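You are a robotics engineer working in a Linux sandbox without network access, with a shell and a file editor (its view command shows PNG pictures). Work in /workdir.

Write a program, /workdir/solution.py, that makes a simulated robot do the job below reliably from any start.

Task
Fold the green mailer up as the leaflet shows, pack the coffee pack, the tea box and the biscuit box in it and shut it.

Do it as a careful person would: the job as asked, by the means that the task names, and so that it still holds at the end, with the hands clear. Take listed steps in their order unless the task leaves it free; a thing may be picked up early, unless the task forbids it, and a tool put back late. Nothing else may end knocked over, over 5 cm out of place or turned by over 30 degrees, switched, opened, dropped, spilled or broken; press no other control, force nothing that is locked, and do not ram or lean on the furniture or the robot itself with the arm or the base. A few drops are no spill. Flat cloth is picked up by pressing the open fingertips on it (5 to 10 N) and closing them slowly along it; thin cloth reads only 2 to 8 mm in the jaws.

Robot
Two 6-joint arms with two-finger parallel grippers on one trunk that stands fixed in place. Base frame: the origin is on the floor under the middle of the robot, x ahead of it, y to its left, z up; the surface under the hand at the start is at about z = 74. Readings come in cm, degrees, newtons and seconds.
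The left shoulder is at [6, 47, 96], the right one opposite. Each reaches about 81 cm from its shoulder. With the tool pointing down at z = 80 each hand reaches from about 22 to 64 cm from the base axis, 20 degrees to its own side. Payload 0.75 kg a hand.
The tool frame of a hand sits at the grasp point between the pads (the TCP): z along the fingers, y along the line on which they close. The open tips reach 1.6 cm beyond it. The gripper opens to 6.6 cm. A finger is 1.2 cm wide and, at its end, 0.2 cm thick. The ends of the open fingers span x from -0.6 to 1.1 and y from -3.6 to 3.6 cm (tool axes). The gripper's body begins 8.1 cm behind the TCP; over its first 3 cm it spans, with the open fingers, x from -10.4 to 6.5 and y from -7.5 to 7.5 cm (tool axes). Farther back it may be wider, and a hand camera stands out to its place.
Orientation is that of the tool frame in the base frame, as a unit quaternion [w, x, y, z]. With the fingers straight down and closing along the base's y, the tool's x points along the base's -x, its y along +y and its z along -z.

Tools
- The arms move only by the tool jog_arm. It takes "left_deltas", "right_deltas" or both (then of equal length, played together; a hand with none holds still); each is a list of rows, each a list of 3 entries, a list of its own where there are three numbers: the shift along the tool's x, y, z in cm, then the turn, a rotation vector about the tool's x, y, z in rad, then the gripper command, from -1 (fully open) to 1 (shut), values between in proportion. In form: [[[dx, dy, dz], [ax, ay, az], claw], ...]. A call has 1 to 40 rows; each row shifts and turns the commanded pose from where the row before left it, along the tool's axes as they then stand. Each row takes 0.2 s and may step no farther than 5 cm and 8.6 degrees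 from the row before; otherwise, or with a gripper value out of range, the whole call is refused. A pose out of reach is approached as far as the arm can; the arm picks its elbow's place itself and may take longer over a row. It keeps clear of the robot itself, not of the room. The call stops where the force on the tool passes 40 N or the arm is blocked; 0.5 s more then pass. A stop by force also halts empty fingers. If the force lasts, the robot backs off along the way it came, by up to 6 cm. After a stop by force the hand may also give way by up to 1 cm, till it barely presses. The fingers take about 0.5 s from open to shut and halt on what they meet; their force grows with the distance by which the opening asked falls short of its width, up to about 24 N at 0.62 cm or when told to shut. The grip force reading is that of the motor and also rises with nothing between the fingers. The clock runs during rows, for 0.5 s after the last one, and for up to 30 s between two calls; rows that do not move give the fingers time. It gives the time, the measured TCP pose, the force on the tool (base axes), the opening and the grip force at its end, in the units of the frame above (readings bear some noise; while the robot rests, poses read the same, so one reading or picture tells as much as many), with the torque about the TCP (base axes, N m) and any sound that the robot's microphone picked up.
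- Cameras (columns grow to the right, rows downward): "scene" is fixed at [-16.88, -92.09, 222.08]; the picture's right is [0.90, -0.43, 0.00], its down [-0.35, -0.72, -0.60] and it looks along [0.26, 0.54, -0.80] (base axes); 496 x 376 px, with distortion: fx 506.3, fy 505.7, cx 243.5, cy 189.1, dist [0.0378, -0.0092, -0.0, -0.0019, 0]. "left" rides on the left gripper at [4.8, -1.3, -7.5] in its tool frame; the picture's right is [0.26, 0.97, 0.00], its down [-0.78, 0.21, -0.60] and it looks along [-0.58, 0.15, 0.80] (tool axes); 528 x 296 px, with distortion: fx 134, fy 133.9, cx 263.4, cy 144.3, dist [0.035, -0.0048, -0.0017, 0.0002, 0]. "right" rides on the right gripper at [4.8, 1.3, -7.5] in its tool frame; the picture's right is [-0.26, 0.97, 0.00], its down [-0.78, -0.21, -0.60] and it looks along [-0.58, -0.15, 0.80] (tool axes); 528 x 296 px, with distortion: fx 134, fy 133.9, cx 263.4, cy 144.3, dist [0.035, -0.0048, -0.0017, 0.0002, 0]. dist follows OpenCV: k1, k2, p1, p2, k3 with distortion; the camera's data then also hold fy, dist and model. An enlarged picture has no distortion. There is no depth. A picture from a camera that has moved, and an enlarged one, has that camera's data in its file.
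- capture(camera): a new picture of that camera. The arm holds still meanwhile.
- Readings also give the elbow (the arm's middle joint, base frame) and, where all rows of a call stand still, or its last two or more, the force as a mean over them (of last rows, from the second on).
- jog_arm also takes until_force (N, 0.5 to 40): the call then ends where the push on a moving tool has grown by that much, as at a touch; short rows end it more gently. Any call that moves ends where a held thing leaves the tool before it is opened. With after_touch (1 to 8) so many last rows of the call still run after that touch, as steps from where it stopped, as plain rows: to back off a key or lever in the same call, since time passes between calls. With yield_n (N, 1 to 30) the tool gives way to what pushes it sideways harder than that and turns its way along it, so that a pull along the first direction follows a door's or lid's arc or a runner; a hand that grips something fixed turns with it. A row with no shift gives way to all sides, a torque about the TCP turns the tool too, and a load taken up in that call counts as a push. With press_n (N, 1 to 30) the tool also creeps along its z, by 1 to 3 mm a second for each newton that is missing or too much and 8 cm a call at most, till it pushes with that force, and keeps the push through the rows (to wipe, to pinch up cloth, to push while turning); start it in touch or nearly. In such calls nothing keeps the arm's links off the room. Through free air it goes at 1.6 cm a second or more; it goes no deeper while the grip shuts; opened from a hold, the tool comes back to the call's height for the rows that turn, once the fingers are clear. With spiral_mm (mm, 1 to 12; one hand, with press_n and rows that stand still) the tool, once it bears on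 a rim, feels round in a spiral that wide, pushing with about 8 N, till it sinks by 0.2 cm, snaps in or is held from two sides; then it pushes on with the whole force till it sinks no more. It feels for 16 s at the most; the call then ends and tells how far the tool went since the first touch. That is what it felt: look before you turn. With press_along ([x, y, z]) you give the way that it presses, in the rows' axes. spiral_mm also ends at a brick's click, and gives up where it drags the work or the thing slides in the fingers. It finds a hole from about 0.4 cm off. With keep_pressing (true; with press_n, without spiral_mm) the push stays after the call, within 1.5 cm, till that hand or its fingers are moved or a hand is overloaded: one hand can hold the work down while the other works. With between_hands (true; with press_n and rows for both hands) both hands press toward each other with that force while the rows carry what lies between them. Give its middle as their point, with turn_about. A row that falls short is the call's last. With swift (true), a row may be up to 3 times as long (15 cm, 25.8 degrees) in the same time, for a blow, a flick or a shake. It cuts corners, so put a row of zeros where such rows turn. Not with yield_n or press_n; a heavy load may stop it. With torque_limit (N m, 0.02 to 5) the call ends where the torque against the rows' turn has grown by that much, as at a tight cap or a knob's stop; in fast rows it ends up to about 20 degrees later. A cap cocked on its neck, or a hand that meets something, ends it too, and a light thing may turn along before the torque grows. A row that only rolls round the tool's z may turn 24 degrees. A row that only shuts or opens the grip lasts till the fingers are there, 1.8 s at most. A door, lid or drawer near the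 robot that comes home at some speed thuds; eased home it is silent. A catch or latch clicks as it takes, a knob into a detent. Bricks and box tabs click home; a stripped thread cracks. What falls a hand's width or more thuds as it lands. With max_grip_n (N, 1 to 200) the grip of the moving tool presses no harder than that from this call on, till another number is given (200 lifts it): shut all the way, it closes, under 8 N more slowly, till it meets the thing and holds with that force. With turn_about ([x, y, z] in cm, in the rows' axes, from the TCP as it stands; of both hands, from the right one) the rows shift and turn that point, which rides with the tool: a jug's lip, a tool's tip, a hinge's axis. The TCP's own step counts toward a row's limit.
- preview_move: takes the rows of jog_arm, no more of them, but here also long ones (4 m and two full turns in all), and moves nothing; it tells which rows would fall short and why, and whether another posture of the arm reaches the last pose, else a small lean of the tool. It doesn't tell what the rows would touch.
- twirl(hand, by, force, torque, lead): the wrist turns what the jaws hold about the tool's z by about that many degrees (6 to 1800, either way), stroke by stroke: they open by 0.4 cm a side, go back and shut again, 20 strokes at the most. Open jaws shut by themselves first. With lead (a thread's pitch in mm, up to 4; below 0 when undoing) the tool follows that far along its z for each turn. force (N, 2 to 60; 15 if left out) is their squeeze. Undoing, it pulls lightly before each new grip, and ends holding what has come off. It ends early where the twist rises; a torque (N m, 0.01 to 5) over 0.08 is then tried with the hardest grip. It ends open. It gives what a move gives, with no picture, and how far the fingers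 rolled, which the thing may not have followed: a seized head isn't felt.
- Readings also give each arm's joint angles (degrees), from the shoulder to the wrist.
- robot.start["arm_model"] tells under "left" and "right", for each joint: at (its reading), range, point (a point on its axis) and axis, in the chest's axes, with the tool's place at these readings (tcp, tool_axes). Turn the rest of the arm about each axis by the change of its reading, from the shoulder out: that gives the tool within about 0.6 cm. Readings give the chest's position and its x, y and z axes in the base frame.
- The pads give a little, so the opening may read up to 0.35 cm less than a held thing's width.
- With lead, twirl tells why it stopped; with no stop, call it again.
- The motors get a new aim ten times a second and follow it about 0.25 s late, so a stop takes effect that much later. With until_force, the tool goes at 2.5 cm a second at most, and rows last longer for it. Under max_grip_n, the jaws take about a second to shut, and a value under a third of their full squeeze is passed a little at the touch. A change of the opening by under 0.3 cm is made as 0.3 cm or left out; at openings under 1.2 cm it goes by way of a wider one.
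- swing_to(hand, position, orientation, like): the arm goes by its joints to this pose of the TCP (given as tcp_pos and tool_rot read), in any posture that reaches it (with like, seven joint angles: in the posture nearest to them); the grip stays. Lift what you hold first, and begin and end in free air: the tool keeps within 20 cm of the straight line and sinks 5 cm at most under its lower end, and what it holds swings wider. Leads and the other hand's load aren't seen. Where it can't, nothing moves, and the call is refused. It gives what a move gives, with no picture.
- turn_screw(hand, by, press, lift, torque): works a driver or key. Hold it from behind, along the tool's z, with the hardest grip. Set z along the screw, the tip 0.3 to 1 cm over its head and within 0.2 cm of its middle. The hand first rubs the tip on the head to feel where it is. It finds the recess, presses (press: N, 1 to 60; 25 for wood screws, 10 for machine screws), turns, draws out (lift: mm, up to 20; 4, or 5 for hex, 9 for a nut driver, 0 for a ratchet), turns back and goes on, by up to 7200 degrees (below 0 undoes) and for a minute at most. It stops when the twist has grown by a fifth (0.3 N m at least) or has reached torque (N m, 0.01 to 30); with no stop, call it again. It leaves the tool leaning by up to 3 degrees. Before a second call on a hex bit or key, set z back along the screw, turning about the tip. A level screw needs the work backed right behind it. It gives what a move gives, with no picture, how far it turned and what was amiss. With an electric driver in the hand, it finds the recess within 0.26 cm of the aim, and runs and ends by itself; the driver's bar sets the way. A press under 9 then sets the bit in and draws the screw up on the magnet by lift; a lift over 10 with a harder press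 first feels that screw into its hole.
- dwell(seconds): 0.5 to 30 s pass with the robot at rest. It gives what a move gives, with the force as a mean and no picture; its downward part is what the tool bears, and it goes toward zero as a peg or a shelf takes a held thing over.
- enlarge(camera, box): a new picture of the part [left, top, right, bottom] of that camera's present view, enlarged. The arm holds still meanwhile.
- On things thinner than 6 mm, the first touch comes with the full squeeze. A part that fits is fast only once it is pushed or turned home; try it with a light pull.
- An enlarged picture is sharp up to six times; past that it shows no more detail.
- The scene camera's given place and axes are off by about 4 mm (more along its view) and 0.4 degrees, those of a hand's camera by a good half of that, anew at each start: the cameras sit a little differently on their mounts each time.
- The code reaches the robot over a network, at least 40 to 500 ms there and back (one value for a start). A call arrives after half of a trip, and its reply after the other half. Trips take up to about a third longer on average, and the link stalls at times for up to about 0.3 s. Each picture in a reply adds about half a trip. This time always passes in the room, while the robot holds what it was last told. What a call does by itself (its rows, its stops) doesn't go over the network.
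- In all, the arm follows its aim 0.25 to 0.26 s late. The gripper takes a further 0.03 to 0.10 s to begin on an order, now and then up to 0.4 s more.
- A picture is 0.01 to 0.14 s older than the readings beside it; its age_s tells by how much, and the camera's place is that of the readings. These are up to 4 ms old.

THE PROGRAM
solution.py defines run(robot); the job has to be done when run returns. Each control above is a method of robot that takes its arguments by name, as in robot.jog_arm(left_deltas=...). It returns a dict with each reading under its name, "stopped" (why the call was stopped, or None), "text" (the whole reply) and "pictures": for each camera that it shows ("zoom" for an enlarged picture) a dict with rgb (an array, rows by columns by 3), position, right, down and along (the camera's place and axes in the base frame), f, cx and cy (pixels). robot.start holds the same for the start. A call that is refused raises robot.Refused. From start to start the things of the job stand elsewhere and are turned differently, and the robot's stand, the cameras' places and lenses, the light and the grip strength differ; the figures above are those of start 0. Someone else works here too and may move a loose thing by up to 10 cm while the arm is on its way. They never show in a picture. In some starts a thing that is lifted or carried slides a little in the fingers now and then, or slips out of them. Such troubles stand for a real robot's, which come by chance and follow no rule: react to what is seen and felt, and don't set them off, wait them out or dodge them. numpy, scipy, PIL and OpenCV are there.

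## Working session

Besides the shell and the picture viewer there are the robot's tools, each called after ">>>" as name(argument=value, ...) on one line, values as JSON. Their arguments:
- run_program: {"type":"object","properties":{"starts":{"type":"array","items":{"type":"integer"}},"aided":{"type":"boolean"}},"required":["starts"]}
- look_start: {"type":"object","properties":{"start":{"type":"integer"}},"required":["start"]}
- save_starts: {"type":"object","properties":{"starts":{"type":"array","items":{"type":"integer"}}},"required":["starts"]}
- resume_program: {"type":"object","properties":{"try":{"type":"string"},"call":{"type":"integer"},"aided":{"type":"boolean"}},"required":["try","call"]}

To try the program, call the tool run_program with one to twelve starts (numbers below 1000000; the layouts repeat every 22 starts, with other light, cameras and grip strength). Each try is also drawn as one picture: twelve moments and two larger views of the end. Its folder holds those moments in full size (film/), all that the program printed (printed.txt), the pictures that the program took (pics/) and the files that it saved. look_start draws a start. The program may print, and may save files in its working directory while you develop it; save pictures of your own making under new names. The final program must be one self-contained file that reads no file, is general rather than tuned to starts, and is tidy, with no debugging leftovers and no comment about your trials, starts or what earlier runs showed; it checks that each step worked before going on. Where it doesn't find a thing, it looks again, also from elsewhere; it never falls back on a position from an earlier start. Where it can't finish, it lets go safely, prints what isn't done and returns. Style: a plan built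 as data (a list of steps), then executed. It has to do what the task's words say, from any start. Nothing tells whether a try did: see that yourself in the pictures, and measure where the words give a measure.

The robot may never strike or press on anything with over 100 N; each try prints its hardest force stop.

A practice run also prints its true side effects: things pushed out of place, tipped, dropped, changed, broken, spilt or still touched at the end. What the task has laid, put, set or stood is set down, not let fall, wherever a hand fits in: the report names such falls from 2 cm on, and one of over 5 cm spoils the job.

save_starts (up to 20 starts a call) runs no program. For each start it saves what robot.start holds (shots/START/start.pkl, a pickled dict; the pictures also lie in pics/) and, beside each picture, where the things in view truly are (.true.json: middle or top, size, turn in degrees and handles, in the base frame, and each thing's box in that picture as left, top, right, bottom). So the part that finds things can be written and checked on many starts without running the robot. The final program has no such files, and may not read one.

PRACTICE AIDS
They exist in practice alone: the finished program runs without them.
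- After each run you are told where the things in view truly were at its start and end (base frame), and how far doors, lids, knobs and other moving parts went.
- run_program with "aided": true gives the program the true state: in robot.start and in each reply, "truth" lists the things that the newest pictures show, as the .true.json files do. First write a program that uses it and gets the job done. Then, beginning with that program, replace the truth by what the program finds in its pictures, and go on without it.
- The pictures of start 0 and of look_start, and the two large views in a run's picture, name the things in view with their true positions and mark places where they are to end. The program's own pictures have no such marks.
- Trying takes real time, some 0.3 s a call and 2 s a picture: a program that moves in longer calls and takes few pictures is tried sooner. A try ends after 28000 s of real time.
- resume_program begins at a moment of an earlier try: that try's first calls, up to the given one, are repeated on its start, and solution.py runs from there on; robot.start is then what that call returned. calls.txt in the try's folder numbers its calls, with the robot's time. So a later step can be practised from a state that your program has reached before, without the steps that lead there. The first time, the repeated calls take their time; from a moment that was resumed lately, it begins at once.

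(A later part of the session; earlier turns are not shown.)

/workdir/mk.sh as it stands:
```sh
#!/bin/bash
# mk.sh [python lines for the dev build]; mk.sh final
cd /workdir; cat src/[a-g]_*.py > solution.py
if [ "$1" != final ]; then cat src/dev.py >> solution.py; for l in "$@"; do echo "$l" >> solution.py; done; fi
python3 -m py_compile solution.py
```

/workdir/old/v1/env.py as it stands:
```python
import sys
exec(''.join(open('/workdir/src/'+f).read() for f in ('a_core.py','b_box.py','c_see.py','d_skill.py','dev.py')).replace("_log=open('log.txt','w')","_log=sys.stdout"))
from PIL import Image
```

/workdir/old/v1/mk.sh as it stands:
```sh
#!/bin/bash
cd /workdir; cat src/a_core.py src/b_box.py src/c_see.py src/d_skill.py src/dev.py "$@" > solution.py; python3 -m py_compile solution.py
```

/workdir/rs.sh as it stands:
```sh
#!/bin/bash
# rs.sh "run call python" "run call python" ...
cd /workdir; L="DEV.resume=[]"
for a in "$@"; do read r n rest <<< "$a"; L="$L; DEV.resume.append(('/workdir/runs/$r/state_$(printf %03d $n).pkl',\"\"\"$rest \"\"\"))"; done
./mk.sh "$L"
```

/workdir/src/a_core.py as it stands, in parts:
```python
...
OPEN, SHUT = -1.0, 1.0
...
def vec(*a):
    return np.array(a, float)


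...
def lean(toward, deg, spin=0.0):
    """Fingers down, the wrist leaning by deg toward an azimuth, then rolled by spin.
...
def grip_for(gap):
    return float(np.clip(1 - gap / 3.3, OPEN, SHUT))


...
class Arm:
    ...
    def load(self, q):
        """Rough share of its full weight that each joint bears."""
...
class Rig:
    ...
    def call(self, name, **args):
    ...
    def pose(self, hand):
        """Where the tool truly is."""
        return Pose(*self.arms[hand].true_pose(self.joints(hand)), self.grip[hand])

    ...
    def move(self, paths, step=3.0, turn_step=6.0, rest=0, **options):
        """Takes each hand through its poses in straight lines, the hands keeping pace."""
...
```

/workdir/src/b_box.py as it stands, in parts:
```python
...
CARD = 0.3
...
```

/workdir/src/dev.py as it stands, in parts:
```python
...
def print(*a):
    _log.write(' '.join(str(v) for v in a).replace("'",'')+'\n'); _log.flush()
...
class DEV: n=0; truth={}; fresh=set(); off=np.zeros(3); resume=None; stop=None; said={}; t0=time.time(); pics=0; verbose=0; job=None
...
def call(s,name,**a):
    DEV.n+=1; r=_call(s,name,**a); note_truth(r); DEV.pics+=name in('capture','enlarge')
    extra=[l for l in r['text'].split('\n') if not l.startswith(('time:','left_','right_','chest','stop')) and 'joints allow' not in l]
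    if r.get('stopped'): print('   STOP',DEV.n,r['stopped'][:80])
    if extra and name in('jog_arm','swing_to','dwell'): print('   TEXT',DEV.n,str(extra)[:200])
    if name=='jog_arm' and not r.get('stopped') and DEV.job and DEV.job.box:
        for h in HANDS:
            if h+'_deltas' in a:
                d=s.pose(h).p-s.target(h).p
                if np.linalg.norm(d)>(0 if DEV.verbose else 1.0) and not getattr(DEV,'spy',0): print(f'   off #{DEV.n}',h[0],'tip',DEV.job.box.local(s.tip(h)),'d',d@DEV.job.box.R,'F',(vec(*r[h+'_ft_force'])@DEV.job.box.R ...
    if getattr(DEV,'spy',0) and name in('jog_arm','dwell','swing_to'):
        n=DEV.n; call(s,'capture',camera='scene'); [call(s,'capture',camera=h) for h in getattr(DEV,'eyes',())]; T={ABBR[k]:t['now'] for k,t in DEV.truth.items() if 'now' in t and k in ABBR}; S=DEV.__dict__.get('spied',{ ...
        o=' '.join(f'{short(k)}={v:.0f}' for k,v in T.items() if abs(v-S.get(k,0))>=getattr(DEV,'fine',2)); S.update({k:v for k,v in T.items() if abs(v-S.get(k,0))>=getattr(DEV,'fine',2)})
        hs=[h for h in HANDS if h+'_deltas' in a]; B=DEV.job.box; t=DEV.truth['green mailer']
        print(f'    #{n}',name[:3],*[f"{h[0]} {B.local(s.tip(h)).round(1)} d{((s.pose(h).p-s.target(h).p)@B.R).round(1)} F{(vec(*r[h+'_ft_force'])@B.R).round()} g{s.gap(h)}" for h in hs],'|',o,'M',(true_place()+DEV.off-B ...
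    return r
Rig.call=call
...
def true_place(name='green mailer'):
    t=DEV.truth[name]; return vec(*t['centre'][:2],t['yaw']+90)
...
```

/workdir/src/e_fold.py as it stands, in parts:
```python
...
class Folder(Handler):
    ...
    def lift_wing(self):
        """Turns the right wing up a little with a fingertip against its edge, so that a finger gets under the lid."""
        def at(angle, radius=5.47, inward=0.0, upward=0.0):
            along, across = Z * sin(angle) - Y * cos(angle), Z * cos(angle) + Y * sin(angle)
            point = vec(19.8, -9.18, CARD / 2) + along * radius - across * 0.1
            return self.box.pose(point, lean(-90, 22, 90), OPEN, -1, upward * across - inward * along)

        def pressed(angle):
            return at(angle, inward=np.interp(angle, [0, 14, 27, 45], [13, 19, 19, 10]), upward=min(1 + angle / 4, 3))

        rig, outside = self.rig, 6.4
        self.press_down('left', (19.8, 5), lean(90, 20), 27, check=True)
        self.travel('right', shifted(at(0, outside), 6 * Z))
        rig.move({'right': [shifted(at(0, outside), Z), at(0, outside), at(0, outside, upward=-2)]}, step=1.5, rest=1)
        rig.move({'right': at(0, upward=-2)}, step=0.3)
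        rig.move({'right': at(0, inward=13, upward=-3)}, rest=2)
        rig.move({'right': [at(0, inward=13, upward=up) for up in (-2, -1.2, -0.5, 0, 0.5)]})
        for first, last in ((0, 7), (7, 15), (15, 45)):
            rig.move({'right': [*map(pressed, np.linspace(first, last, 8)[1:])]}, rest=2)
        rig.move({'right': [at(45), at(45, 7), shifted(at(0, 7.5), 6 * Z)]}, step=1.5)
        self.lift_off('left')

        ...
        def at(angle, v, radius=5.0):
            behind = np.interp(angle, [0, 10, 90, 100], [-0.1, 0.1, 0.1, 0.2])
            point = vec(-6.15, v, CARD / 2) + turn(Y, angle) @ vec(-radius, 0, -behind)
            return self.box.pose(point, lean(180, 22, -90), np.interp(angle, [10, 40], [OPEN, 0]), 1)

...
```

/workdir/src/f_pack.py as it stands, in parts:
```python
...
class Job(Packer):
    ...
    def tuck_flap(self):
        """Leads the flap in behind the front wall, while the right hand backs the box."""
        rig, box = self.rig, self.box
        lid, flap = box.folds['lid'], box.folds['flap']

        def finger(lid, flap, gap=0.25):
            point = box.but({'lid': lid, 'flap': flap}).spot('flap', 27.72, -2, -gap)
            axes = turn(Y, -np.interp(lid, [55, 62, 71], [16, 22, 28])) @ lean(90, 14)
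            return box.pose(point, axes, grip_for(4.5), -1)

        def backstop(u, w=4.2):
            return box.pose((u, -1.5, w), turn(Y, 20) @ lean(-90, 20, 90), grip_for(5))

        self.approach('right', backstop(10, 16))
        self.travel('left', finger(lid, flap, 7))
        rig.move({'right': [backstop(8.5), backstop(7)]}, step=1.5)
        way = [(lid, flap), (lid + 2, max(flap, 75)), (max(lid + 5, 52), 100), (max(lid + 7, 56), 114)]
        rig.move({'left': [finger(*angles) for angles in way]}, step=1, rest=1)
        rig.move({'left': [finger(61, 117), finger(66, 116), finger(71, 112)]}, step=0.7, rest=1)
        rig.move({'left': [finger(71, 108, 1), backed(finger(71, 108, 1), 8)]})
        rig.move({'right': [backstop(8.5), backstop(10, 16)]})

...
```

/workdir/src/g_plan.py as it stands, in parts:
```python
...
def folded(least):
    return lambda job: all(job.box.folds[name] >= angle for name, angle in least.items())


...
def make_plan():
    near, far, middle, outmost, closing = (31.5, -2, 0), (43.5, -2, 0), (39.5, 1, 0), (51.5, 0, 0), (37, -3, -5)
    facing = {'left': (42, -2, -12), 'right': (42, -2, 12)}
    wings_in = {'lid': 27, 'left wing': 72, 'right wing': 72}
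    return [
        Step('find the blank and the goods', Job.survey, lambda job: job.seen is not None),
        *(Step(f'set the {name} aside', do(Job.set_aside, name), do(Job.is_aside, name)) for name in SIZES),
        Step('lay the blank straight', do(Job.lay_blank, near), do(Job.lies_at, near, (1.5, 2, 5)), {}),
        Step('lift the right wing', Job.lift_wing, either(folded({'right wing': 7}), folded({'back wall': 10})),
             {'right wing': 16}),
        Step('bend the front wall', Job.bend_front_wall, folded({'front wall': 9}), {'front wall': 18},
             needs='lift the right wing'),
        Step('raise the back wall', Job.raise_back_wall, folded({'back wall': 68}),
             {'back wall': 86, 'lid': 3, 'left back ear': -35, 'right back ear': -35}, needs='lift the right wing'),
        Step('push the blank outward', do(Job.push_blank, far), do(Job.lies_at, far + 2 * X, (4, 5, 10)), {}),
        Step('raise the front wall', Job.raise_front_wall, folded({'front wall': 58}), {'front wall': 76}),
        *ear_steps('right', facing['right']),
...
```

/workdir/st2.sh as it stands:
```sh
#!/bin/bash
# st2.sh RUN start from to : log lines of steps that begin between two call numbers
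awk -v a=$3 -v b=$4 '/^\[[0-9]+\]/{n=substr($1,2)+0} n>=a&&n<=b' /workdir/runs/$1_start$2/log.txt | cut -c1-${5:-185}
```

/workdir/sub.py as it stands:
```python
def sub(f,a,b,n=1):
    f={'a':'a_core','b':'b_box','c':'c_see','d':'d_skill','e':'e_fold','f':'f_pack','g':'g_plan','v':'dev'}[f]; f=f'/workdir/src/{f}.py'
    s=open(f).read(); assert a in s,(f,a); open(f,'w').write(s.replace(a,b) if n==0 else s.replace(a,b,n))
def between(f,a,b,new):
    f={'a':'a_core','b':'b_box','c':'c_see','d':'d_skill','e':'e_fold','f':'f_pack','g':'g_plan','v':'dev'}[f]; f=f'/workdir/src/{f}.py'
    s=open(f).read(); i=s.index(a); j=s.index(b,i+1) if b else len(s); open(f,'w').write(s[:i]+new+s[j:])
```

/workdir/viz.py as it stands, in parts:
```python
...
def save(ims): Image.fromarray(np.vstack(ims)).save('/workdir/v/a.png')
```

```bash
cd /workdir && cut -c1-150 runs/086_start35/log.txt | sed -n '4,42p'
```

```text
    #132 jog l [19.6  5.   0.2] d[-0.2 -0.  -0.1] F[ 9. -7. 26.] g0.0 |  M [-0.  -0.  -0.3] 
    #134 jog r [ 19.4 -12.5   7.4] d[-0.3 -0.1  0. ] F[-7. -6.  2.] g6.59 |  M [-0.  -0.  -0.3] 
    #136 jog r [ 19.5 -12.5   1.2] d[-0.2 -0.  -0.1] F[-2. -3.  4.] g6.59 |  M [-0.  -0.  -0.3] 
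    #138 jog r [ 19.7 -11.9   1.2] d[-0.1 -0.4 -0.2] F[-8. -7.  4.] g6.59 |  M [-0.  -0.  -0.3] 
    #140 jog r [ 19.5 -11.3   1.2] d[-0.3  0.2 -0.1] F[ -6. -16.   4.] g6.59 |  M [-0.   0.1 -0.3] 
    #142 jog r [ 19.5 -11.2   1.3] d[-0.3  0.3 -0.1] F[  2. -10.  -3.] g6.59 |  M [-0.   0.2 -0.3] 
    #144 jog r [ 19.5 -11.1   1.5] d[-0.3  0.3 -0.5] F[  1. -13.  -4.] g6.59 | RW=4 M [-0.1  0.2 -0.3] 
    #146 jog r [ 19.5 -10.9   2.5] d[-0.3  0.5 -0.3] F[  4. -14.  -2.] g6.61 | RW=13 M [-0.1  0.4 -0.3] 
    #148 jog r [18.7 -8.7  4.8] d[-1.1  1.2 -0.4] F[-3. -1. -4.] g6.59 | RW=3 M [-0.1  0.4 -0.3] 
    #150 jog r [ 19.8 -13.5   7.1] d[ 0.   0.1 -0.2] F[ 8.  6. -3.] g6.59 |  M [-0.1  0.4 -0.3] 
    #152 jog l [19.7  5.  10.3] d[-0.1 -0.  -0.1] F[-0.  0. -3.] g0.0 |  M [-0.1  0.4 -0.3] 
   look #162 [30.9  0.1 -4.3]  err [ 0.03 -0.02  0.36] [1.0, 1.0, 1.0, 1.0, 0.99] 
UNDONE lift the right wing
calls 163 pics 19 real 64 cpu 5
```

```bash
cd /workdir && cat > /tmp/e.py <<'E'
from sub import *
sub('v',"[call(s,'capture',camera=h) for h in getattr(DEV,'eyes',())];","[call(s,'capture',camera=h) for h in getattr(DEV,'eyes',())]; [call(s,'enlarge',camera=h,box=b) for h,b in getattr(DEV,'zoom',()) if h+'_deltas' in a];")
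E
python3 /tmp/e.py; python3 - <<'E'
import numpy as np
c=np.array([4.8,1.3,-7.5]); r=np.array([-.26,.97,0]); d=np.array([-.78,-.21,-.6]); a=np.array([-.58,-.15,.8])
p=np.array([0.2,-3.4,1.6])-c
print(263+134*p@r/(p@a),144+134*p@d/(p@a))
E
O="DEV.watch=['lift'];DEV.split=1;TRIES=1;DEV.fine=1;DEV.stop='bend';DEV.zoom=[('right',[190,105,256,142])]"; ./rs.sh "084_start35 128 $O"
```

```text
220.69811320754718 132.8679245283019
```

>>> resume_program(try="084_start35", call=128, aided=true)

```text
start 35: the program ran to its end; ended at 451 s after 128 calls; force stops 0; side effects: none; picture: runs/087_start35/film.png
truly, at the start (base frame, cm): green mailer middle [26.7, 2.2, 74.1], turned -95.0 degrees; coffee pack middle [22.5, 34.0, 75.6], turned -172.0 degrees; green mailer inside top [27.1, 2.1, 74.3], turned -95.0 degrees; tea box middle [56.1, 26.1, 75.5], turned -170.0 degrees; biscuit box middle [35.9, -34.1, 75.3], turned 124.0 degrees; green mailer left inner wall middle [28.6, 22.5, 74.1], turned to 0.0 degrees (shut 90.0, open 0.0); green mailer left wall top middle [28.3, 19.1, 74.1], turned to 0.0 degrees (shut 90.0, open 0.0); green mailer left back ear middle [37.0, 14.0, 74.1], turned to 0.0 degrees (shut 90.0, open 0.0); green mailer left outer wall middle [28.0, 15.6, 74.1], turned to 0.0 degrees (shut 90.0, open 0.0); green mailer right outer wall middle [25.4, -11.3, 74.1], turned to 0.0 degrees (shut 90.0, open 0.0); green mailer right back ear middle [34.6, -11.4, 74.1], turned to 0.0 degrees (shut 90.0, open 0.0); green mailer right wall top middle [25.1, -14.7, 74.1], turned to 0.0 degrees (shut 90.0, open 0.0); green mailer right inner wall middle [24.7, -18.2, 74.1], turned to 0.0 degrees (shut 90.0, open 0.0); green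 mailer left lid wing middle [46.3, 11.9, 74.1], turned to 0.0 degrees (shut 90.0, open 0.0); green mailer back wall middle [36.0, 1.3, 74.1], turned to -0.0 degrees (shut 90.0, open 0.0); green mailer right front ear middle [16.3, -9.6, 74.1], turned to -0.0 degrees (shut 90.0, open 0.0)
truly, at the end (base frame, cm): green mailer middle [31.5, 0.5, 74.2], turned -94.0 degrees; coffee pack middle [30.1, 39.2, 75.6], turned -89.0 degrees; green mailer inside top [31.9, 0.4, 74.3], turned -94.0 degrees; tea box middle [52.5, 38.9, 75.5], turned -90.0 degrees; biscuit box middle [36.6, -38.9, 75.3], turned 90.0 degrees; green mailer left inner wall middle [32.9, 20.8, 74.2], turned to -0.0 degrees (shut 90.0, open 0.0); green mailer right inner wall middle [30.0, -19.9, 74.2], turned to -0.0 degrees (shut 90.0, open 0.0); green mailer left wall top middle [32.7, 17.4, 74.2], turned to 0.0 degrees (shut 90.0, open 0.0); green mailer right wall top middle [30.3, -16.5, 74.2], turned to -0.0 degrees (shut 90.0, open 0.0); green mailer left back ear middle [41.5, 12.5, 74.2], turned to 0.2 degrees (shut 90.0, open 0.0); green mailer right back ear middle [39.7, -12.9, 74.2], turned to 0.0 degrees (shut 90.0, open 0.0); green mailer left outer wall middle [32.4, 13.9, 74.2], turned to 0.0 degrees (shut 90.0, open 0.0); green mailer right outer wall middle [30.5, -13.0, 74.2], turned to 0.0 degrees (shut 90.0, open 0.0); green mailer left lid wing middle [50.8, 10.7, 74.2], turned to 0.4 degrees (shut 90.0, open 0.0); green mailer right lid wing middle [49.1, -12.4, 74.4], turned to 6.7 degrees (shut 90.0, open 0.0); green mailer left front ear middle [23.2, 13.8, 74.2], turned to 0.0 degrees (shut 90.0, open 0.0)
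truly, parts that move: green mailer left inner wall turns from 90 (shut) to 0 (open) degrees: 0 at the start, 0 to 0 on the way, -0 at the end; green mailer left wall top turns from 90 (shut) to 0 (open) degrees: 0 at the start, 0 to 0 on the way, 0 at the end; green mailer left back ear turns from 90 (shut) to 0 (open) degrees: 0 at the start, 0 to 0.2 on the way, 0.2 at the end; green mailer left outer wall turns from 90 (shut) to 0 (open) degrees: 0 at the start, 0 to 0 on the way, 0 at the end; green mailer right outer wall turns from 90 (shut) to 0 (open) degrees: 0 at the start, 0 to 0 on the way, 0 at the end; green mailer right back ear turns from 90 (shut) to 0 (open) degrees: 0 at the start, 0 to 0 on the way, 0 at the end; green mailer right wall top turns from 90 (shut) to 0 (open) degrees: 0 at the start, 0 to 0 on the way, -0 at the end; green mailer right inner wall turns from 90 (shut) to 0 (open) degrees: 0 at the start, 0 to 0 on the way, -0 at the end
```

```bash
cd /workdir && cut -c1-130 runs/087_start35/log.txt | sed -n '10,42p' | awk 'NR%2==0'; ls runs/087_start35/pics | grep zoom.png | tr '\n' ' '
```

```text
    #150 jog r [ 19.7 -11.7   1.2] d[-0.1 -0.2 -0.1] F[-8. -6.  2.] g6.59 |  M [-0.  -0.  -0.3] 
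    #156 jog r [ 19.6 -11.3   1.3] d[-0.2  0.2 -0. ] F[ 5. -9. -2.] g6.59 |  M [-0.   0.1 -0.3] 
    #162 jog r [ 19.6 -11.3   1.3] d[-0.2  0.2 -0. ] F[ -1. -14.  -3.] g6.59 | RW=2 M [-0.   0.1 -0.3] 
    #168 jog r [ 19.7 -11.1   1.5] d[-0.2  0.4  0.2] F[ 6. -9. -3.] g6.59 | RW=3 M [-0.   0.1 -0.3] 
    #174 jog r [ 19.7 -11.1   1.6] d[-0.1  0.4  0.1] F[  2. -12.  -3.] g6.59 | RW=5 M [-0.   0.2 -0.3] 
    #180 jog r [ 19.7 -11.1   1.7] d[-0.1  0.4  0. ] F[  5. -10.  -4.] g6.59 | RW=6 M [-0.   0.2 -0.3] 
    #186 jog r [ 19.6 -11.    2. ] d[-0.2  0.5  0.1] F[  2. -14.  -3.] g6.59 | RW=9 M [-0.   0.2 -0.3] 
    #192 jog r [ 19.6 -10.8   2.2] d[-0.3  0.7  0.1] F[  2. -12.  -3.] g6.59 | RW=11 M [-0.1  0.5 -0.3] 
    #198 jog r [ 19.6 -10.8   2.5] d[-0.2  0.7  0.1] F[  5. -13.  -3.] g6.59 | RW=14 M [-0.1  0.5 -0.3] 
    #204 jog r [ 19.5 -10.7   2.7] d[-0.3  0.7  0.2] F[  8. -10.  -1.] g6.59 | RW=17 M [-0.1  0.5 -0.3] 
    #210 jog r [ 19.5 -10.6   3. ] d[-0.3  0.8  0.3] F[  4. -13.  -0.] g6.59 | RW=20 M [-0.1  0.5 -0.3] 
    #216 jog r [17.8 -8.6  3.4] d[-2.   2.5 -0.1] F[-1. -1. -3.] g6.59 | RW=7 M [-0.1  0.5 -0.3] 
    #222 jog r [17.7 -8.4  4. ] d[-2.   2.3 -0.3] F[ 1.  1. -3.] g6.59 |  M [-0.1  0.5 -0.3] 
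    #228 jog r [18.4 -9.   4.5] d[-1.3  1.3 -0.4] F[-1. -0. -3.] g6.59 |  M [-0.1  0.5 -0.3] 
    #234 jog r [19.7 -9.8  5. ] d[-0.1  0.2 -0.2] F[-1.  1. -3.] g6.59 |  M [-0.1  0.5 -0.3] 
    #240 jog r [ 19.7 -13.3   7. ] d[-0.1  0.3 -0.3] F[ 9.  5. -3.] g6.59 |  M [-0.1  0.5 -0.3] 
158_zoom.png 170_zoom.png 173_zoom.png 176_zoom.png 179_zoom.png 182_zoom.png 185_zoom.png 188_zoom.png 191_zoom.png 194_zoom.png 197_zoom.png 200_zoom.png 203_zoom.png 206_zoom.png 209_zoom.png 212_zoom.png 215_zoom.png 218_zoom.png 221_zoom.png 224_zoom.png 227_zoom.png 230_zoom.png 233_zoom.png 236_zoom.png 239_zoom.png 242_zoom.png 245_zoom.png 248_zoom.png 251_zoom.png 254_zoom.png 257_zoom.png 260_zoom.png 263_zoom.png 266_zoom.png 269_zoom.png 272_zoom.png 285_zoom.png 286_zoom.png 
```

```bash
cd /workdir && python3 - <<'E'
from PIL import Image
ims=[Image.open(f'runs/087_start35/pics/{n}_zoom.png').convert('RGB').resize((480,270)) for n in (158,188,206,212)]
W=Image.new('RGB',(960,540))
for i,m in enumerate(ims): W.paste(m,(i%2*480,i//2*270))
W.save('v/a.png')
E
```

```text
(no output)
```

View /workdir/v/a.png

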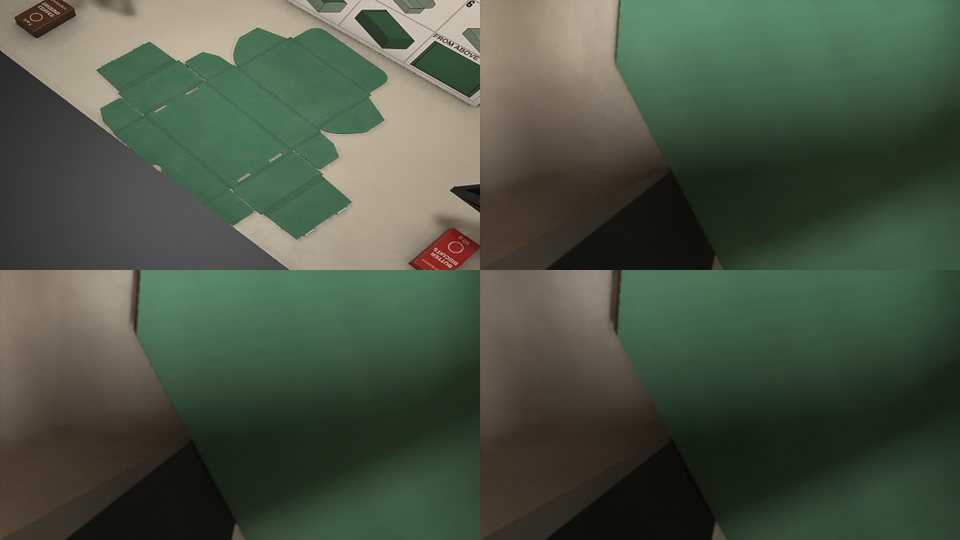

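```bash
cd /workdir && cat > /tmp/e.py <<'E'
from sub import *
sub('e',"return self.box.pose(point, lean(-90, 22, 90), OPEN, -1, upward * across - inward * along)","return self.box.pose(point, lean(-90, 22 - 0.7 * angle, 90), OPEN, -1, upward * across - inward * along)")
sub('e',"np.interp(angle, [0, 14, 27, 45], [13, 19, 19, 10])","np.interp(angle, [0, 14], [13, 15])")
sub('e',"(19.8, 5), lean(90, 20), 27,","(19.8, 5), lean(90, 20), 24,")
E
python3 /tmp/e.py; ./mk.sh; python3 dry.py 5 2>&1 | grep -i 'lift the'; O="DEV.watch=['lift'];TRIES=1;DEV.fine=1;DEV.stop='bend'"; ./rs.sh "084_start35 128 $O"
```

```text
lift the right wing              16 clamp 0.0 jump 10.7 q5 49.6 lim 0.7 room 3.0 other 0.7 body 17.0
```

>>> resume_program(try="084_start35", call=128, aided=true)

```text
start 35: the program ran to its end; ended at 370 s after 34 calls; force stops 0; side effects: none; picture: runs/088_start35/film.png
truly, at the start (base frame, cm): green mailer middle [26.7, 2.2, 74.1], turned -95.0 degrees; coffee pack middle [22.5, 34.0, 75.6], turned -172.0 degrees; green mailer inside top [27.1, 2.1, 74.3], turned -95.0 degrees; tea box middle [56.1, 26.1, 75.5], turned -170.0 degrees; biscuit box middle [35.9, -34.1, 75.3], turned 124.0 degrees; green mailer left inner wall middle [28.6, 22.5, 74.1], turned to 0.0 degrees (shut 90.0, open 0.0); green mailer left wall top middle [28.3, 19.1, 74.1], turned to 0.0 degrees (shut 90.0, open 0.0); green mailer left back ear middle [37.0, 14.0, 74.1], turned to 0.0 degrees (shut 90.0, open 0.0); green mailer left outer wall middle [28.0, 15.6, 74.1], turned to 0.0 degrees (shut 90.0, open 0.0); green mailer right outer wall middle [25.4, -11.3, 74.1], turned to 0.0 degrees (shut 90.0, open 0.0); green mailer right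 back ear middle [34.6, -11.4, 74.1], turned to 0.0 degrees (shut 90.0, open 0.0); green mailer right wall top middle [25.1, -14.7, 74.1], turned to 0.0 degrees (shut 90.0, open 0.0); green mailer right inner wall middle [24.7, -18.2, 74.1], turned to 0.0 degrees (shut 90.0, open 0.0); green mailer left lid wing middle [46.3, 11.9, 74.1], turned to 0.0 degrees (shut 90.0, open 0.0); green mailer back wall middle [36.0, 1.3, 74.1], turned to -0.0 degrees (shut 90.0, open 0.0); green mailer right front ear middle [16.3, -9.6, 74.1], turned to -0.0 degrees (shut 90.0, open 0.0)
truly, at the end (base frame, cm): green mailer middle [31.5, 0.2, 74.2], turned -94.0 degrees; coffee pack middle [30.1, 39.2, 75.6], turned -89.0 degrees; green mailer inside top [31.9, 0.1, 74.3], turned -94.0 degrees; tea box middle [52.5, 38.9, 75.5], turned -90.0 degrees; biscuit box middle [36.6, -38.9, 75.3], turned 90.0 degrees; green mailer left inner wall middle [32.9, 20.5, 74.2], turned to -0.0 degrees (shut 90.0, open 0.0); green mailer right inner wall middle [30.1, -20.2, 74.2], turned to -0.0 degrees (shut 90.0, open 0.0); green mailer left wall top middle [32.6, 17.1, 74.2], turned to 0.0 degrees (shut 90.0, open 0.0); green mailer right wall top middle [30.3, -16.8, 74.2], turned to 0.0 degrees (shut 90.0, open 0.0); green mailer left back ear middle [41.5, 12.2, 74.2], turned to 0.1 degrees (shut 90.0, open 0.0); green mailer right back ear middle [39.8, -13.2, 74.2], turned to 0.0 degrees (shut 90.0, open 0.0); green mailer left outer wall middle [32.4, 13.6, 74.2], turned to 0.0 degrees (shut 90.0, open 0.0); green mailer right outer wall middle [30.5, -13.3, 74.2], turned to -0.0 degrees (shut 90.0, open 0.0); green mailer left lid wing middle [50.8, 10.4, 74.2], turned to 0.3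 degrees (shut 90.0, open 0.0); green mailer right lid wing middle [49.2, -12.6, 74.5], turned to 7.8 degrees (shut 90.0, open 0.0); green mailer left front ear middle [23.2, 13.5, 74.2], turned to 0.0 degrees (shut 90.0, open 0.0)
truly, parts that move: green mailer left inner wall turns from 90 (shut) to 0 (open) degrees: 0 at the start, 0 to 0 on the way, -0 at the end; green mailer left wall top turns from 90 (shut) to 0 (open) degrees: 0 at the start, 0 to 0 on the way, 0 at the end; green mailer left back ear turns from 90 (shut) to 0 (open) degrees: 0 at the start, 0 to 0.1 on the way, 0.1 at the end; green mailer left outer wall turns from 90 (shut) to 0 (open) degrees: 0 at the start, 0 to 0 on the way, 0 at the end; green mailer right outer wall turns from 90 (shut) to 0 (open) degrees: 0 at the start, 0 to 0 on the way, -0 at the end; green mailer right back ear turns from 90 (shut) to 0 (open) degrees: 0 at the start, 0 to 0 on the way, 0 at the end; green mailer right wall top turns from 90 (shut) to 0 (open) degrees: 0 at the start, 0 to 0 on the way, 0 at the end; green mailer right inner wall turns from 90 (shut) to 0 (open) degrees: 0 at the start, 0 to 0 on the way, -0 at the end
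```

```bash
cd /workdir && cut -c1-150 runs/088_start35/log.txt | sed -n '7,42p'
```

```text
    #138 jog r [ 19.7 -11.8   1.2] d[-0.1 -0.3 -0.1] F[-9. -8.  5.] g6.59 |  M [-0.  -0.  -0.3] 
    #140 jog r [ 19.5 -11.3   1.2] d[-0.3  0.2 -0.2] F[ -5. -16.   2.] g6.59 |  M [-0.   0.1 -0.3] 
    #142 jog r [ 19.6 -11.3   1.2] d[-0.2  0.2 -0.1] F[  3. -10.  -3.] g6.59 |  M [-0.   0.1 -0.3] 
    #144 jog r [ 19.6 -11.    1.9] d[-0.2  0.4  0.2] F[ -8. -19.   2.] g6.59 | RW=10 M [-0.   0.1 -0.3] 
    #146 jog r [ 19.5 -10.7   2.4] d[-0.3  0.4  0.2] F[ -5. -18.   2.] g6.59 | RW=19 M [-0.   0.1 -0.3] 
    #148 jog r [18.  -8.   2.7] d[-1.8  1.7 -0.7] F[-10. -13.   1.] g6.59 | RW=8 M [-0.   0.2 -0.3] 
    #150 jog r [ 19.7 -13.6   7.1] d[-0.1 -0.1 -0.2] F[ 8.  5. -2.] g6.59 |  M [-0.   0.2 -0.3] 
    #152 jog l [19.7  4.9 10.2] d[-0.1 -0.1 -0.1] F[-0.  0. -4.] g0.0 |  M [-0.   0.2 -0.3] 
   look #162 [31.  -0.1 -4.1]  err [-0.03 -0.04  0.56] [1.0, 1.0, 1.0, 1.0, 0.99]  RW=7
calls 162 pics 18 real 71 cpu 5
```

```bash
cd /workdir && cat > /tmp/q.py <<'E'
import sys,glob
exec(open('env.py').read())
for r in ('081','082','083','084'):
  for d in sorted(glob.glob(f'runs/{r}_start*')):
    o=[]
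    for f in sorted(glob.glob(d+'/look_[012]*.pkl')):
        l=load(f)
        if l['step']=='lift the right wing': o.append(f"{l['fit'][1]['right wing']:.1f}/{l['truth'][1]['right wing']:.1f}")
    if len(o)>1: sys.stdout.write(d[5:]+' '+' '.join(o)+'\n')
E
python3 /tmp/q.py
```

```text
081_start11 1.5/1.3 26.2/25.9
081_start16 0.7/0.5 19.9/19.0
082_start17 0.4/0.0 2.5/2.6 28.5/26.5
082_start19 4.8/4.8 23.4/24.0
082_start22 5.1/3.9 23.3/23.9
082_start27 -0.3/0.0 18.9/18.4
082_start31 1.9/2.0 23.5/23.7
083_start24 3.9/4.6 25.8/26.3
083_start25 3.4/4.6 21.6/22.9
083_start35 -0.6/0.0 3.6/4.4 21.0/22.3
084_start18 4.4/4.4 27.1/27.1
084_start31 4.6/5.2 24.5/24.8
084_start35 -0.0/0.0 -0.3/0.0 0.2/0.4 -0.2/0.0
```

```bash
cd /workdir && cat > /tmp/e.py <<'E'
from sub import *
sub('e',"lean(-90, 22 - 0.7 * angle, 90), OPEN, -1, upward * across - inward * along)","axes, OPEN, -1, upward * across - inward * along)")
sub('e',"            point = vec(19.8, -9.18, CARD / 2) + along * radius - across * 0.1\n","            point = vec(19.8, -9.18, CARD / 2) + along * radius - across * 0.1\n            axes = lean(-90, np.interp(angle, [0, 20], [17, 4]), 90)\n")
sub('e',"(19.8, 5), lean(90, 20), 24,","(19.8, 5.5), lean(90, 32), 24,")
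sub('e',"(15, 45)):","(15, 42)):")
sub('e',"[at(45), at(45, 7), shifted","[at(42), at(42, 7), shifted")
E
python3 /tmp/e.py; ./mk.sh; python3 dry.py 5 2>&1 | grep -i 'lift the'; O="DEV.watch=['lift'];TRIES=1;DEV.fine=1;DEV.stop='bend'"; ./rs.sh "084_start35 128 $O" "082_start17 102 $O"
```

```text
lift the right wing              16 clamp 0.0 jump 9.2 q5 49.0 lim 9.0 room 3.0 other 4.2 body 17.0
```

>>> resume_program(try="084_start35", call=128, aided=true)

```text
start 35: the program ran to its end; ended at 369 s after 34 calls; force stops 0; side effects: none; picture: runs/089_start35/film.png
truly, at the start (base frame, cm): green mailer middle [26.7, 2.2, 74.1], turned -95.0 degrees; coffee pack middle [22.5, 34.0, 75.6], turned -172.0 degrees; green mailer inside top [27.1, 2.1, 74.3], turned -95.0 degrees; tea box middle [56.1, 26.1, 75.5], turned -170.0 degrees; biscuit box middle [35.9, -34.1, 75.3], turned 124.0 degrees; green mailer left inner wall middle [28.6, 22.5, 74.1], turned to 0.0 degrees (shut 90.0, open 0.0); green mailer left wall top middle [28.3, 19.1, 74.1], turned to 0.0 degrees (shut 90.0, open 0.0); green mailer left back ear middle [37.0, 14.0, 74.1], turned to 0.0 degrees (shut 90.0, open 0.0); green mailer left outer wall middle [28.0, 15.6, 74.1], turned to 0.0 degrees (shut 90.0, open 0.0); green mailer right outer wall middle [25.4, -11.3, 74.1], turned to 0.0 degrees (shut 90.0, open 0.0); green mailer right back ear middle [34.6, -11.4, 74.1], turned to 0.0 degrees (shut 90.0, open 0.0); green mailer right wall top middle [25.1, -14.7, 74.1], turned to 0.0 degrees (shut 90.0, open 0.0); green mailer right inner wall middle [24.7, -18.2, 74.1], turned to 0.0 degrees (shut 90.0, open 0.0); green mailer left lid wing middle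 [46.3, 11.9, 74.1], turned to 0.0 degrees (shut 90.0, open 0.0); green mailer back wall middle [36.0, 1.3, 74.1], turned to -0.0 degrees (shut 90.0, open 0.0); green mailer right front ear middle [16.3, -9.6, 74.1], turned to -0.0 degrees (shut 90.0, open 0.0)
truly, at the end (base frame, cm): green mailer middle [31.6, 0.1, 74.2], turned -94.0 degrees; coffee pack middle [30.1, 39.2, 75.6], turned -89.0 degrees; green mailer inside top [32.0, 0.0, 74.3], turned -94.0 degrees; tea box middle [52.5, 38.9, 75.5], turned -90.0 degrees; biscuit box middle [36.6, -38.9, 75.3], turned 90.0 degrees; green mailer left inner wall middle [33.0, 20.4, 74.2], turned to -0.0 degrees (shut 90.0, open 0.0); green mailer right inner wall middle [30.1, -20.3, 74.2], turned to -0.0 degrees (shut 90.0, open 0.0); green mailer left wall top middle [32.8, 17.0, 74.2], turned to 0.0 degrees (shut 90.0, open 0.0); green mailer right wall top middle [30.3, -16.9, 74.2], turned to 0.0 degrees (shut 90.0, open 0.0); green mailer left back ear middle [41.6, 12.1, 74.2], turned to 0.1 degrees (shut 90.0, open 0.0); green mailer right back ear middle [39.8, -13.3, 74.2], turned to 0.0 degrees (shut 90.0, open 0.0); green mailer left outer wall middle [32.5, 13.5, 74.2], turned to 0.0 degrees (shut 90.0, open 0.0); green mailer right outer wall middle [30.6, -13.4, 74.2], turned to -0.0 degrees (shut 90.0, open 0.0); green mailer right lid wing middle [49.2, -12.7, 74.9], turned to 17.9 degrees (shut 90.0, open 0.0); green mailer left lid wing middle [50.9, 10.2, 74.2], turned to 0.3 degrees (shut 90.0, open 0.0); green mailer left front ear middle [23.3, 13.4, 74.2], turned to 0.0 degrees (shut 90.0, open 0.0)
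truly, parts that move: green mailer left inner wall turns from 90 (shut) to 0 (open) degrees: 0 at the start, 0 to 0 on the way, -0 at the end; green mailer left wall top turns from 90 (shut) to 0 (open) degrees: 0 at the start, 0 to 0 on the way, 0 at the end; green mailer left back ear turns from 90 (shut) to 0 (open) degrees: 0 at the start, 0 to 0.1 on the way, 0.1 at the end; green mailer left outer wall turns from 90 (shut) to 0 (open) degrees: 0 at the start, 0 to 0 on the way, 0 at the end; green mailer right outer wall turns from 90 (shut) to 0 (open) degrees: 0 at the start, 0 to 0 on the way, -0 at the end; green mailer right back ear turns from 90 (shut) to 0 (open) degrees: 0 at the start, 0 to 0 on the way, 0 at the end; green mailer right wall top turns from 90 (shut) to 0 (open) degrees: 0 at the start, 0 to 0 on the way, 0 at the end; green mailer right inner wall turns from 90 (shut) to 0 (open) degrees: 0 at the start, 0 to 0 on the way, -0 at the end
```

>>> resume_program(try="082_start17", call=102, aided=true)

```text
start 17: the program ran to its end; ended at 285 s after 34 calls; force stops 0; side effects: none; picture: runs/090_start17/film.png
truly, at the start (base frame, cm): green mailer middle [33.9, 3.7, 74.1], turned -54.0 degrees; coffee pack middle [33.8, 44.2, 75.6], turned 26.0 degrees; green mailer inside top [34.2, 4.0, 74.3], turned -54.0 degrees; tea box middle [34.6, 33.2, 75.5], turned -93.0 degrees; biscuit box middle [24.6, -39.2, 75.3], turned 66.0 degrees; green mailer left lid wing middle [42.2, 23.9, 74.1], turned to 0.0 degrees (shut 90.0, open 0.0); green mailer left back ear middle [33.9, 19.4, 74.1], turned to 0.0 degrees (shut 90.0, open 0.0); green mailer front wall middle [26.4, -1.7, 74.1], turned to 0.0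 degrees (shut 90.0, open 0.0); green mailer right front ear middle [33.9, -12.0, 74.1], turned to -0.0 degrees (shut 90.0, open 0.0); green mailer lid middle [48.9, 14.5, 74.1], turned to -0.0 degrees (shut 90.0, open 0.0); green mailer tuck flap middle [56.0, 19.6, 74.1], turned to -0.0 degrees (shut 90.0, open 0.0); green mailer left inner wall middle [22.0, 20.3, 74.1], turned to 0.0 degrees (shut 90.0, open 0.0); green mailer left wall top middle [24.0, 17.5, 74.1], turned to 0.0 degrees (shut 90.0, open 0.0); green mailer right outer wall middle [41.8, -7.2, 74.1], turned to 0.0 degrees (shut 90.0, open 0.0); green mailer left outer wall middle [26.0, 14.7, 74.1], turned to 0.0 degrees (shut 90.0, open 0.0); green mailer right wall top middle [43.8, -10.0, 74.1], turned to 0.0 degrees (shut 90.0, open 0.0)
truly, at the end (base frame, cm): green mailer middle [32.8, -0.3, 74.2], turned -88.0 degrees; coffee pack middle [33.8, 44.2, 75.6], turned 26.0 degrees; green mailer inside top [33.2, -0.3, 74.3], turned -88.0 degrees; tea box middle [46.3, 39.3, 75.5], turned -89.0 degrees; biscuit box middle [30.9, -38.7, 75.3], turned 90.0 degrees; green mailer right inner wall middle [33.5, -20.7, 74.2], turned to -0.0 degrees (shut 90.0, open 0.0); green mailer left inner wall middle [32.1, 20.1, 74.2], turned to -0.0 degrees (shut 90.0, open 0.0); green mailer right wall top middle [33.4, -17.3, 74.2], turned to 0.0 degrees (shut 90.0, open 0.0); green mailer left wall top middle [32.3, 16.7, 74.2], turned to -0.0 degrees (shut 90.0, open 0.0); green mailer left back ear middle [41.6, 12.7, 74.2], turned to 0.2 degrees (shut 90.0, open 0.0); green mailer right back ear middle [42.4, -12.8, 74.2], turned to 0.1 degrees (shut 90.0, open 0.0); green mailer right outer wall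 middle [33.3, -13.8, 74.2], turned to 0.0 degrees (shut 90.0, open 0.0); green mailer left outer wall middle [32.4, 13.2, 74.2], turned to 0.0 degrees (shut 90.0, open 0.0); green mailer left lid wing middle [51.0, 11.8, 74.2], turned to 1.2 degrees (shut 90.0, open 0.0); green mailer right lid wing middle [51.7, -11.2, 74.7], turned to 13.3 degrees (shut 90.0, open 0.0); green mailer right front ear middle [24.1, -13.4, 74.2], turned to 0.1 degrees (shut 90.0, open 0.0)
truly, parts that move: green mailer left lid wing turns from 90 (shut) to 0 (open) degrees: 0 at the start, 0 to 4.2 on the way, 1.2 at the end; green mailer left back ear turns from 90 (shut) to 0 (open) degrees: 0 at the start, 0 to 0.2 on the way, 0.2 at the end; green mailer front wall turns from 90 (shut) to 0 (open) degrees: 0 at the start, 0 to 0 on the way, 0 at the end; green mailer right front ear turns from 90 (shut) to 0 (open) degrees: -0 at the start, -0 to 0.1 on the way, 0.1 at the end; green mailer lid turns from 90 (shut) to 0 (open) degrees: -0 at the start, -0 to -0 on the way, 0 at the end; green mailer tuck flap turns from 90 (shut) to 0 (open) degrees: -0 at the start, -0 to 0.2 on the way, 0.2 at the end; green mailer left inner wall turns from 90 (shut) to 0 (open) degrees: 0 at the start, 0 to 0 on the way, -0 at the end; green mailer left wall top turns from 90 (shut) to 0 (open) degrees: 0 at the start, 0 to 0 on the way, -0 at the end
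```

```bash
cd /workdir && for d in runs/089* runs/090*; do cut -c1-150 $d/log.txt | sed -n '8,16p' | grep -v 'jog l'; done
```

```text
    #140 jog r [ 19.6 -11.4   0.8] d[-0.2  0.  -0.2] F[ -8. -18.   5.] g6.59 |  M [ 0.1 -0.  -0.3] 
    #142 jog r [ 19.6 -11.3   1. ] d[-0.2  0.1 -0.1] F[ -0. -15.  -2.] g6.59 |  M [ 0.1 -0.  -0.3] 
    #144 jog r [ 19.6 -11.2   1.6] d[-0.2  0.1  0.1] F[ -8. -20.   3.] g6.59 | RW=9 M [ 0.1 -0.  -0.3] 
    #146 jog r [ 19.6 -10.9   2.2] d[-0.2  0.3  0.3] F[ -8. -22.   4.] g6.59 | RW=20 M [ 0.1 -0.  -0.3] 
    #148 jog r [19.6 -9.8  3.7] d[-0.2  0.1 -0.3] F[ -4. -16.   6.] g6.59 | RW=41 M [ 0.1  0.1 -0.3] 
    #150 jog r [ 19.8 -13.4   6.8] d[-0.   0.  -0.2] F[ 9.  6. -3.] g6.59 | RW=18 M [ 0.1  0.1 -0.3] 
   look #162 [31.1 -0.2 -4.3]  err [-0.04 -0.02  0.34] [1.0, 1.0, 1.0, 1.0, 0.99]  RW=18
calls 162 pics 18 real 68 cpu 4
    #114 jog r [ 19.7 -11.4   0.8] d[-0.1 -0.  -0.3] F[ -1. -14.   8.] g6.6 |  M [ 0.1 -0.1 -0.7] 
    #116 jog r [ 19.8 -11.4   1. ] d[ 0.  0. -0.] F[ 9. -9. -3.] g6.6 | RW=2 M [ 0.1 -0.1  0.3] 
    #118 jog r [ 19.8 -11.1   2. ] d[0.  0.2 0.5] F[-10. -21.   3.] g6.6 | RW=14 M [ 0.1 -0.1  0.3] 
    #120 jog r [ 19.8 -10.8   2.3] d[-0.   0.3  0.4] F[ -8. -19.   4.] g6.6 | RW=22 M [ 0.1 -0.1  0.3] 
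    #122 jog r [17.9 -7.8  3.3] d[-1.9  2.2 -0.7] F[-11.  -9.   1.] g6.6 | RW=13 M [ 0.1 -0.1  0.3] 
    #124 jog r [ 19.8 -13.5   6.8] d[-0.  -0.1 -0.3] F[11.  5. -2.] g6.6 |  M [ 0.1 -0.1  0.3] 
   look #136 [32.3 -0.6  1.6]  err [ 0.02 -0.06  0.18] [0.99, 1.0, 1.0, 0.99, 0.99]  RW=14
calls 136 pics 18 real 221 cpu 4
```

```bash
cd /workdir && python3 - <<'E'
from sub import *
sub('g',"folded({'right wing': 7})","folded({'right wing': 10})")
E
./rs.sh "083_start30 636 DEV.watch=['tuck'];DEV.split=1;TRIES=1;DEV.fine=1;DEV.stop='press'"
```

```text
(no output)
```

>>> resume_program(try="083_start30", call=636, aided=true)

```text
start 30: the program ran to its end; ended at 1543 s after 40 calls; force stops 0; side effects: none; picture: runs/091_start30/film.png
truly, at the start (base frame, cm): green mailer middle [30.4, 6.4, 74.1], turned -71.0 degrees; coffee pack middle [23.3, 40.5, 75.6], turned 10.0 degrees; green mailer inside top [30.8, 6.6, 74.3], turned -71.0 degrees; tea box middle [40.0, 36.5, 75.5], turned -162.0 degrees; biscuit box middle [50.7, -34.4, 75.3], turned 173.0 degrees; green mailer left back ear middle [34.9, 21.5, 74.1], turned to 0.0 degrees (shut 90.0, open 0.0); green mailer left lid wing middle [44.2, 23.4, 74.1], turned to 0.0 degrees (shut 90.0, open 0.0); green mailer right outer wall middle [34.9, -6.3, 74.1], turned to 0.0 degrees (shut 90.0, open 0.0); green mailer left wall top middle [24.8, 22.5, 74.1], turned to 0.0 degrees (shut 90.0, open 0.0); green mailer left inner wall middle [23.7, 25.7, 74.1], turned to 0.0 degrees (shut 90.0, open 0.0); green mailer right wall top middle [36.0, -9.6, 74.1], turned to 0.0 degrees (shut 90.0, open 0.0); green mailer left outer wall middle [26.0, 19.2, 74.1], turned to 0.0 degrees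 (shut 90.0, open 0.0); green mailer right back ear middle [43.3, -2.6, 74.1], turned to 0.0 degrees (shut 90.0, open 0.0); green mailer right inner wall middle [37.1, -12.8, 74.1], turned to 0.0 degrees (shut 90.0, open 0.0); green mailer right front ear middle [26.0, -8.6, 74.1], turned to -0.0 degrees (shut 90.0, open 0.0); green mailer back wall middle [39.2, 9.5, 74.1], turned to -0.0 degrees (shut 90.0, open 0.0)
truly, at the end (base frame, cm): green mailer middle [37.2, -2.9, 74.1], turned -96.0 degrees; tea box middle [37.4, -8.8, 75.8], turned 85.0 degrees; green mailer left wall top middle [38.2, 7.1, 80.4], turned to 94.8 degrees (shut 90.0, open 0.0); green mailer right wall top middle [36.2, -12.8, 80.4], turned to 93.9 degrees (shut 90.0, open 0.0); green mailer left lid wing middle [37.6, 6.4, 80.6], turned to 88.4 degrees (shut 90.0, open 0.0); green mailer left outer wall middle [38.2, 7.4, 77.3], turned to 89.6 degrees (shut 90.0, open 0.0); green mailer right lid wing middle [35.8, -12.0, 80.6], turned to 88.4 degrees (shut 90.0, open 0.0); green mailer left inner wall middle [38.2, 6.7, 77.3], turned to 84.6 degrees (shut 90.0, open 0.0); green mailer right outer wall middle [36.2, -13.2, 77.3], turned to 89.6 degrees (shut 90.0, open 0.0); green mailer right inner wall middle [36.2, -12.5, 77.3], turned to 85.4 degrees (shut 90.0, open 0.0); green mailer lid middle [37.7, -2.9, 82.8], turned to 66.0 degrees (shut 90.0, open 0.0); green mailer tuck flap middle [31.8, -2.3, 82.3], turned to 104.2 degrees (shut 90.0, open 0.0); green mailer back wall middle [43.3, -3.5, 77.3], turned to 91.2 degrees (shut 90.0, open 0.0); green mailer front wall middle [31.1, -2.2, 77.3], turned to 89.9 degrees (shut 90.0, open 0.0); leaflet middle [73.5, 0.8, 87.3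], turned -90.0 degrees
truly, parts that move: green mailer left back ear turns from 90 (shut) to 0 (open) degrees: 0 at the start, -57.4 to 153.9 on the way, 89.6 at the end; green mailer left lid wing turns from 90 (shut) to 0 (open) degrees: 0 at the start, -16.5 to 91.8 on the way, 88.4 at the end; green mailer right outer wall turns from 90 (shut) to 0 (open) degrees: 0 at the start, 0 to 90.4 on the way, 89.6 at the end; green mailer left wall top turns from 90 (shut) to 0 (open) degrees: 0 at the start, -0.6 to 96.8 on the way, 94.8 at the end; green mailer left inner wall turns from 90 (shut) to 0 (open) degrees: 0 at the start, -0.2 to 109.5 on the way, 84.6 at the end; green mailer right wall top turns from 90 (shut) to 0 (open) degrees: 0 at the start, -0.5 to 99.5 on the way, 93.9 at the end; green mailer left outer wall turns from 90 (shut) to 0 (open) degrees: 0 at the start, -0.1 to 90.4 on the way, 89.6 at the end; green mailer right back ear turns from 90 (shut) to 0 (open) degrees: 0 at the start, -60.7 to 148.2 on the way, 89.6 at the end
```

```bash
cd /workdir && cut -c1-170 runs/091_start30/log.txt | sed -n '3,42p'
```

```text
    #637 jog r [ 9.9 -1.4 16. ] d[-0.1  0.1 -0.1] F[-11. -11.  -2.] g4.96 | LBE=90 LW=86 ROW=90 LWT=95 LIW=84 RWT=94 LOW=90 RBE=90 RIW=85 RFE=90 BW=90 FW=90 RW=86 LID=37 
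    #640 jog l [-1.8 -1.7 23.7] d[ 0.2  0.3 -0. ] F[  7. -12.   3.] g4.48 |  M [0.1 0.  0.3] 
    #642 jog r [ 8.5 -1.6  4.1] d[-0.  -0.1 -0.1] F[2. 2. 2.] g4.96 |  M [0.1 0.  0.3] 
    #644 jog r [ 7.2 -1.7  3.9] d[ 0.2 -0.2 -0.3] F[12.  9. -3.] g4.96 |  M [-0.   0.1 -0.7] 
    #646 jog l [-2.1 -1.8 16.5] d[ 0.   0.2 -0.4] F[ 1. -2.  3.] g4.48 | FLAP=59 M [-0.   0.1 -0.7] 
    #648 jog l [-2.  -1.8 15.1] d[ 0.2  0.2 -0.1] F[ 0. -1.  5.] g4.48 | LID=38 FLAP=80 M [-0.   0.1 -0.7] 
    #650 jog l [-3.1 -2.2 11.5] d[-0.3 -0.2 -0.1] F[-1. -1.  5.] g4.52 | LW=88 RW=88 LID=52 FLAP=100 M [-0.   0.   0.3] 
    #652 jog l [-2.8 -2.2 10.4] d[-0.5 -0.2 -0.2] F[-2. -1.  6.] g4.52 | LID=56 FLAP=110 M [-0.   0.   0.3] 
    #654 jog l [-2.7 -2.2 10.1] d[-0.2 -0.2  0.3] F[ 2. -8.  1.] g4.52 | LID=58 FLAP=114 M [-0.  -0.1  0.3] 
    #656 jog l [-3.  -2.3  9.4] d[-0.2 -0.3  0.4] F[ 1. -8.  1.] g4.52 | LID=61 M [-0.  -0.1  0.3] 
    #658 jog l [-3.1 -2.4  8.9] d[ 0.  -0.3  0.7] F[ 2. -8.  2.] g4.56 | LID=65 M [-0.  -0.1  0.3] 
    #660 jog l [-3.8 -2.   8.7] d[0.3 0.  0.5] F[ 4. -5. -1.] g4.52 | BW=91 FLAP=110 M [-0.2  0.2 -0.7] 
    #662 jog l [-7.6  0.1 14.9] d[ 0.2  0.2 -0.1] F[ 3. -7. -2.] g4.32 | LID=66 FLAP=104 M [-0.2  0.2 -1.7] 
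    #664 jog r [ 8.3 -1.5  4.2] d[-0.2  0.  -0. ] F[-10.  -8.   2.] g4.96 |  M [-0.2  0.2 -1.7] 
    #666 jog r [ 9.8 -1.5 15.7] d[-0.2 -0.  -0.3] F[-11. -10.  -0.] g4.96 |  M [-0.2  0.2 -1.7] 
   look #676 [37.  -2.9 -5.8]  err [-0.15 -0.02  0.04] [0.98, 0.96, 0.98, 0.96, 0.96]  LID=67 FLAP=103 LW=81/88
calls 676 pics 21 real 1515 cpu 7
```

```bash
cd /workdir && python3 - <<'E'
from sub import *
sub('f','''        def finger(lid, flap, gap=0.25):''','''        def finger(lid, flap, gap=0.25, down=0):''')
sub('f',"return box.pose(point, axes, grip_for(4.5), -1)","return box.pose(point, axes, grip_for(4.5), -1, (0, 0, -down))")
sub('f',"        rig.move({'left': [finger(61, 117), finger(66, 116), finger(71, 112)]}, step=0.7, rest=1)\n","        lowering = [finger(61, 117, down=2), finger(66, 116, down=4), finger(71, 112, down=6)]\n        rig.move({'left': lowering}, step=0.7, rest=2)\n")
sub('v',"t['tilt'] or '')\n","t['tilt'] or '',*[true_place(g).round(1) for g in getattr(DEV,'things',())])\n")
E
./st2.sh 084 40 83 135 150; ./rs.sh "084_start40 83 DEV.watch=['set the c'];TRIES=1;DEV.things=['coffee pack'];DEV.stop='lay'" "083_start30 636 DEV.watch=['tuck'];TRIES=1;DEV.fine=1;DEV.stop='press'"
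```

```text
[83] set the coffee pack aside  t=190
   good #90 cof 1 None None  
   good #94 cof 3 None None  
   good #99 cof 3 [22.  32.8 90. ] 0.87 err [-0.54  0.74  7.97] 
   good #106 cof 1 None None  
   good #110 cof 3 None None  
   good #115 cof 3 [22.8 34.1 88.5] 0.91 err [-0.53  0.79  6.47] 
set the coffee pack aside: the hand cannot get over the coffee pack
   look #129 [ 34.   -3.7 -28. ]  err [ 0. -0. -0.] [0.99, 0.99, 0.99, 0.98, 0.99] 
[129] lay the blank straight  t=288
   look #145 [31.7 -2.9 -0.3]  err [0.04 0.02 0.69] [1.0, 0.99, 1.0, 0.99, 0.99] 
```

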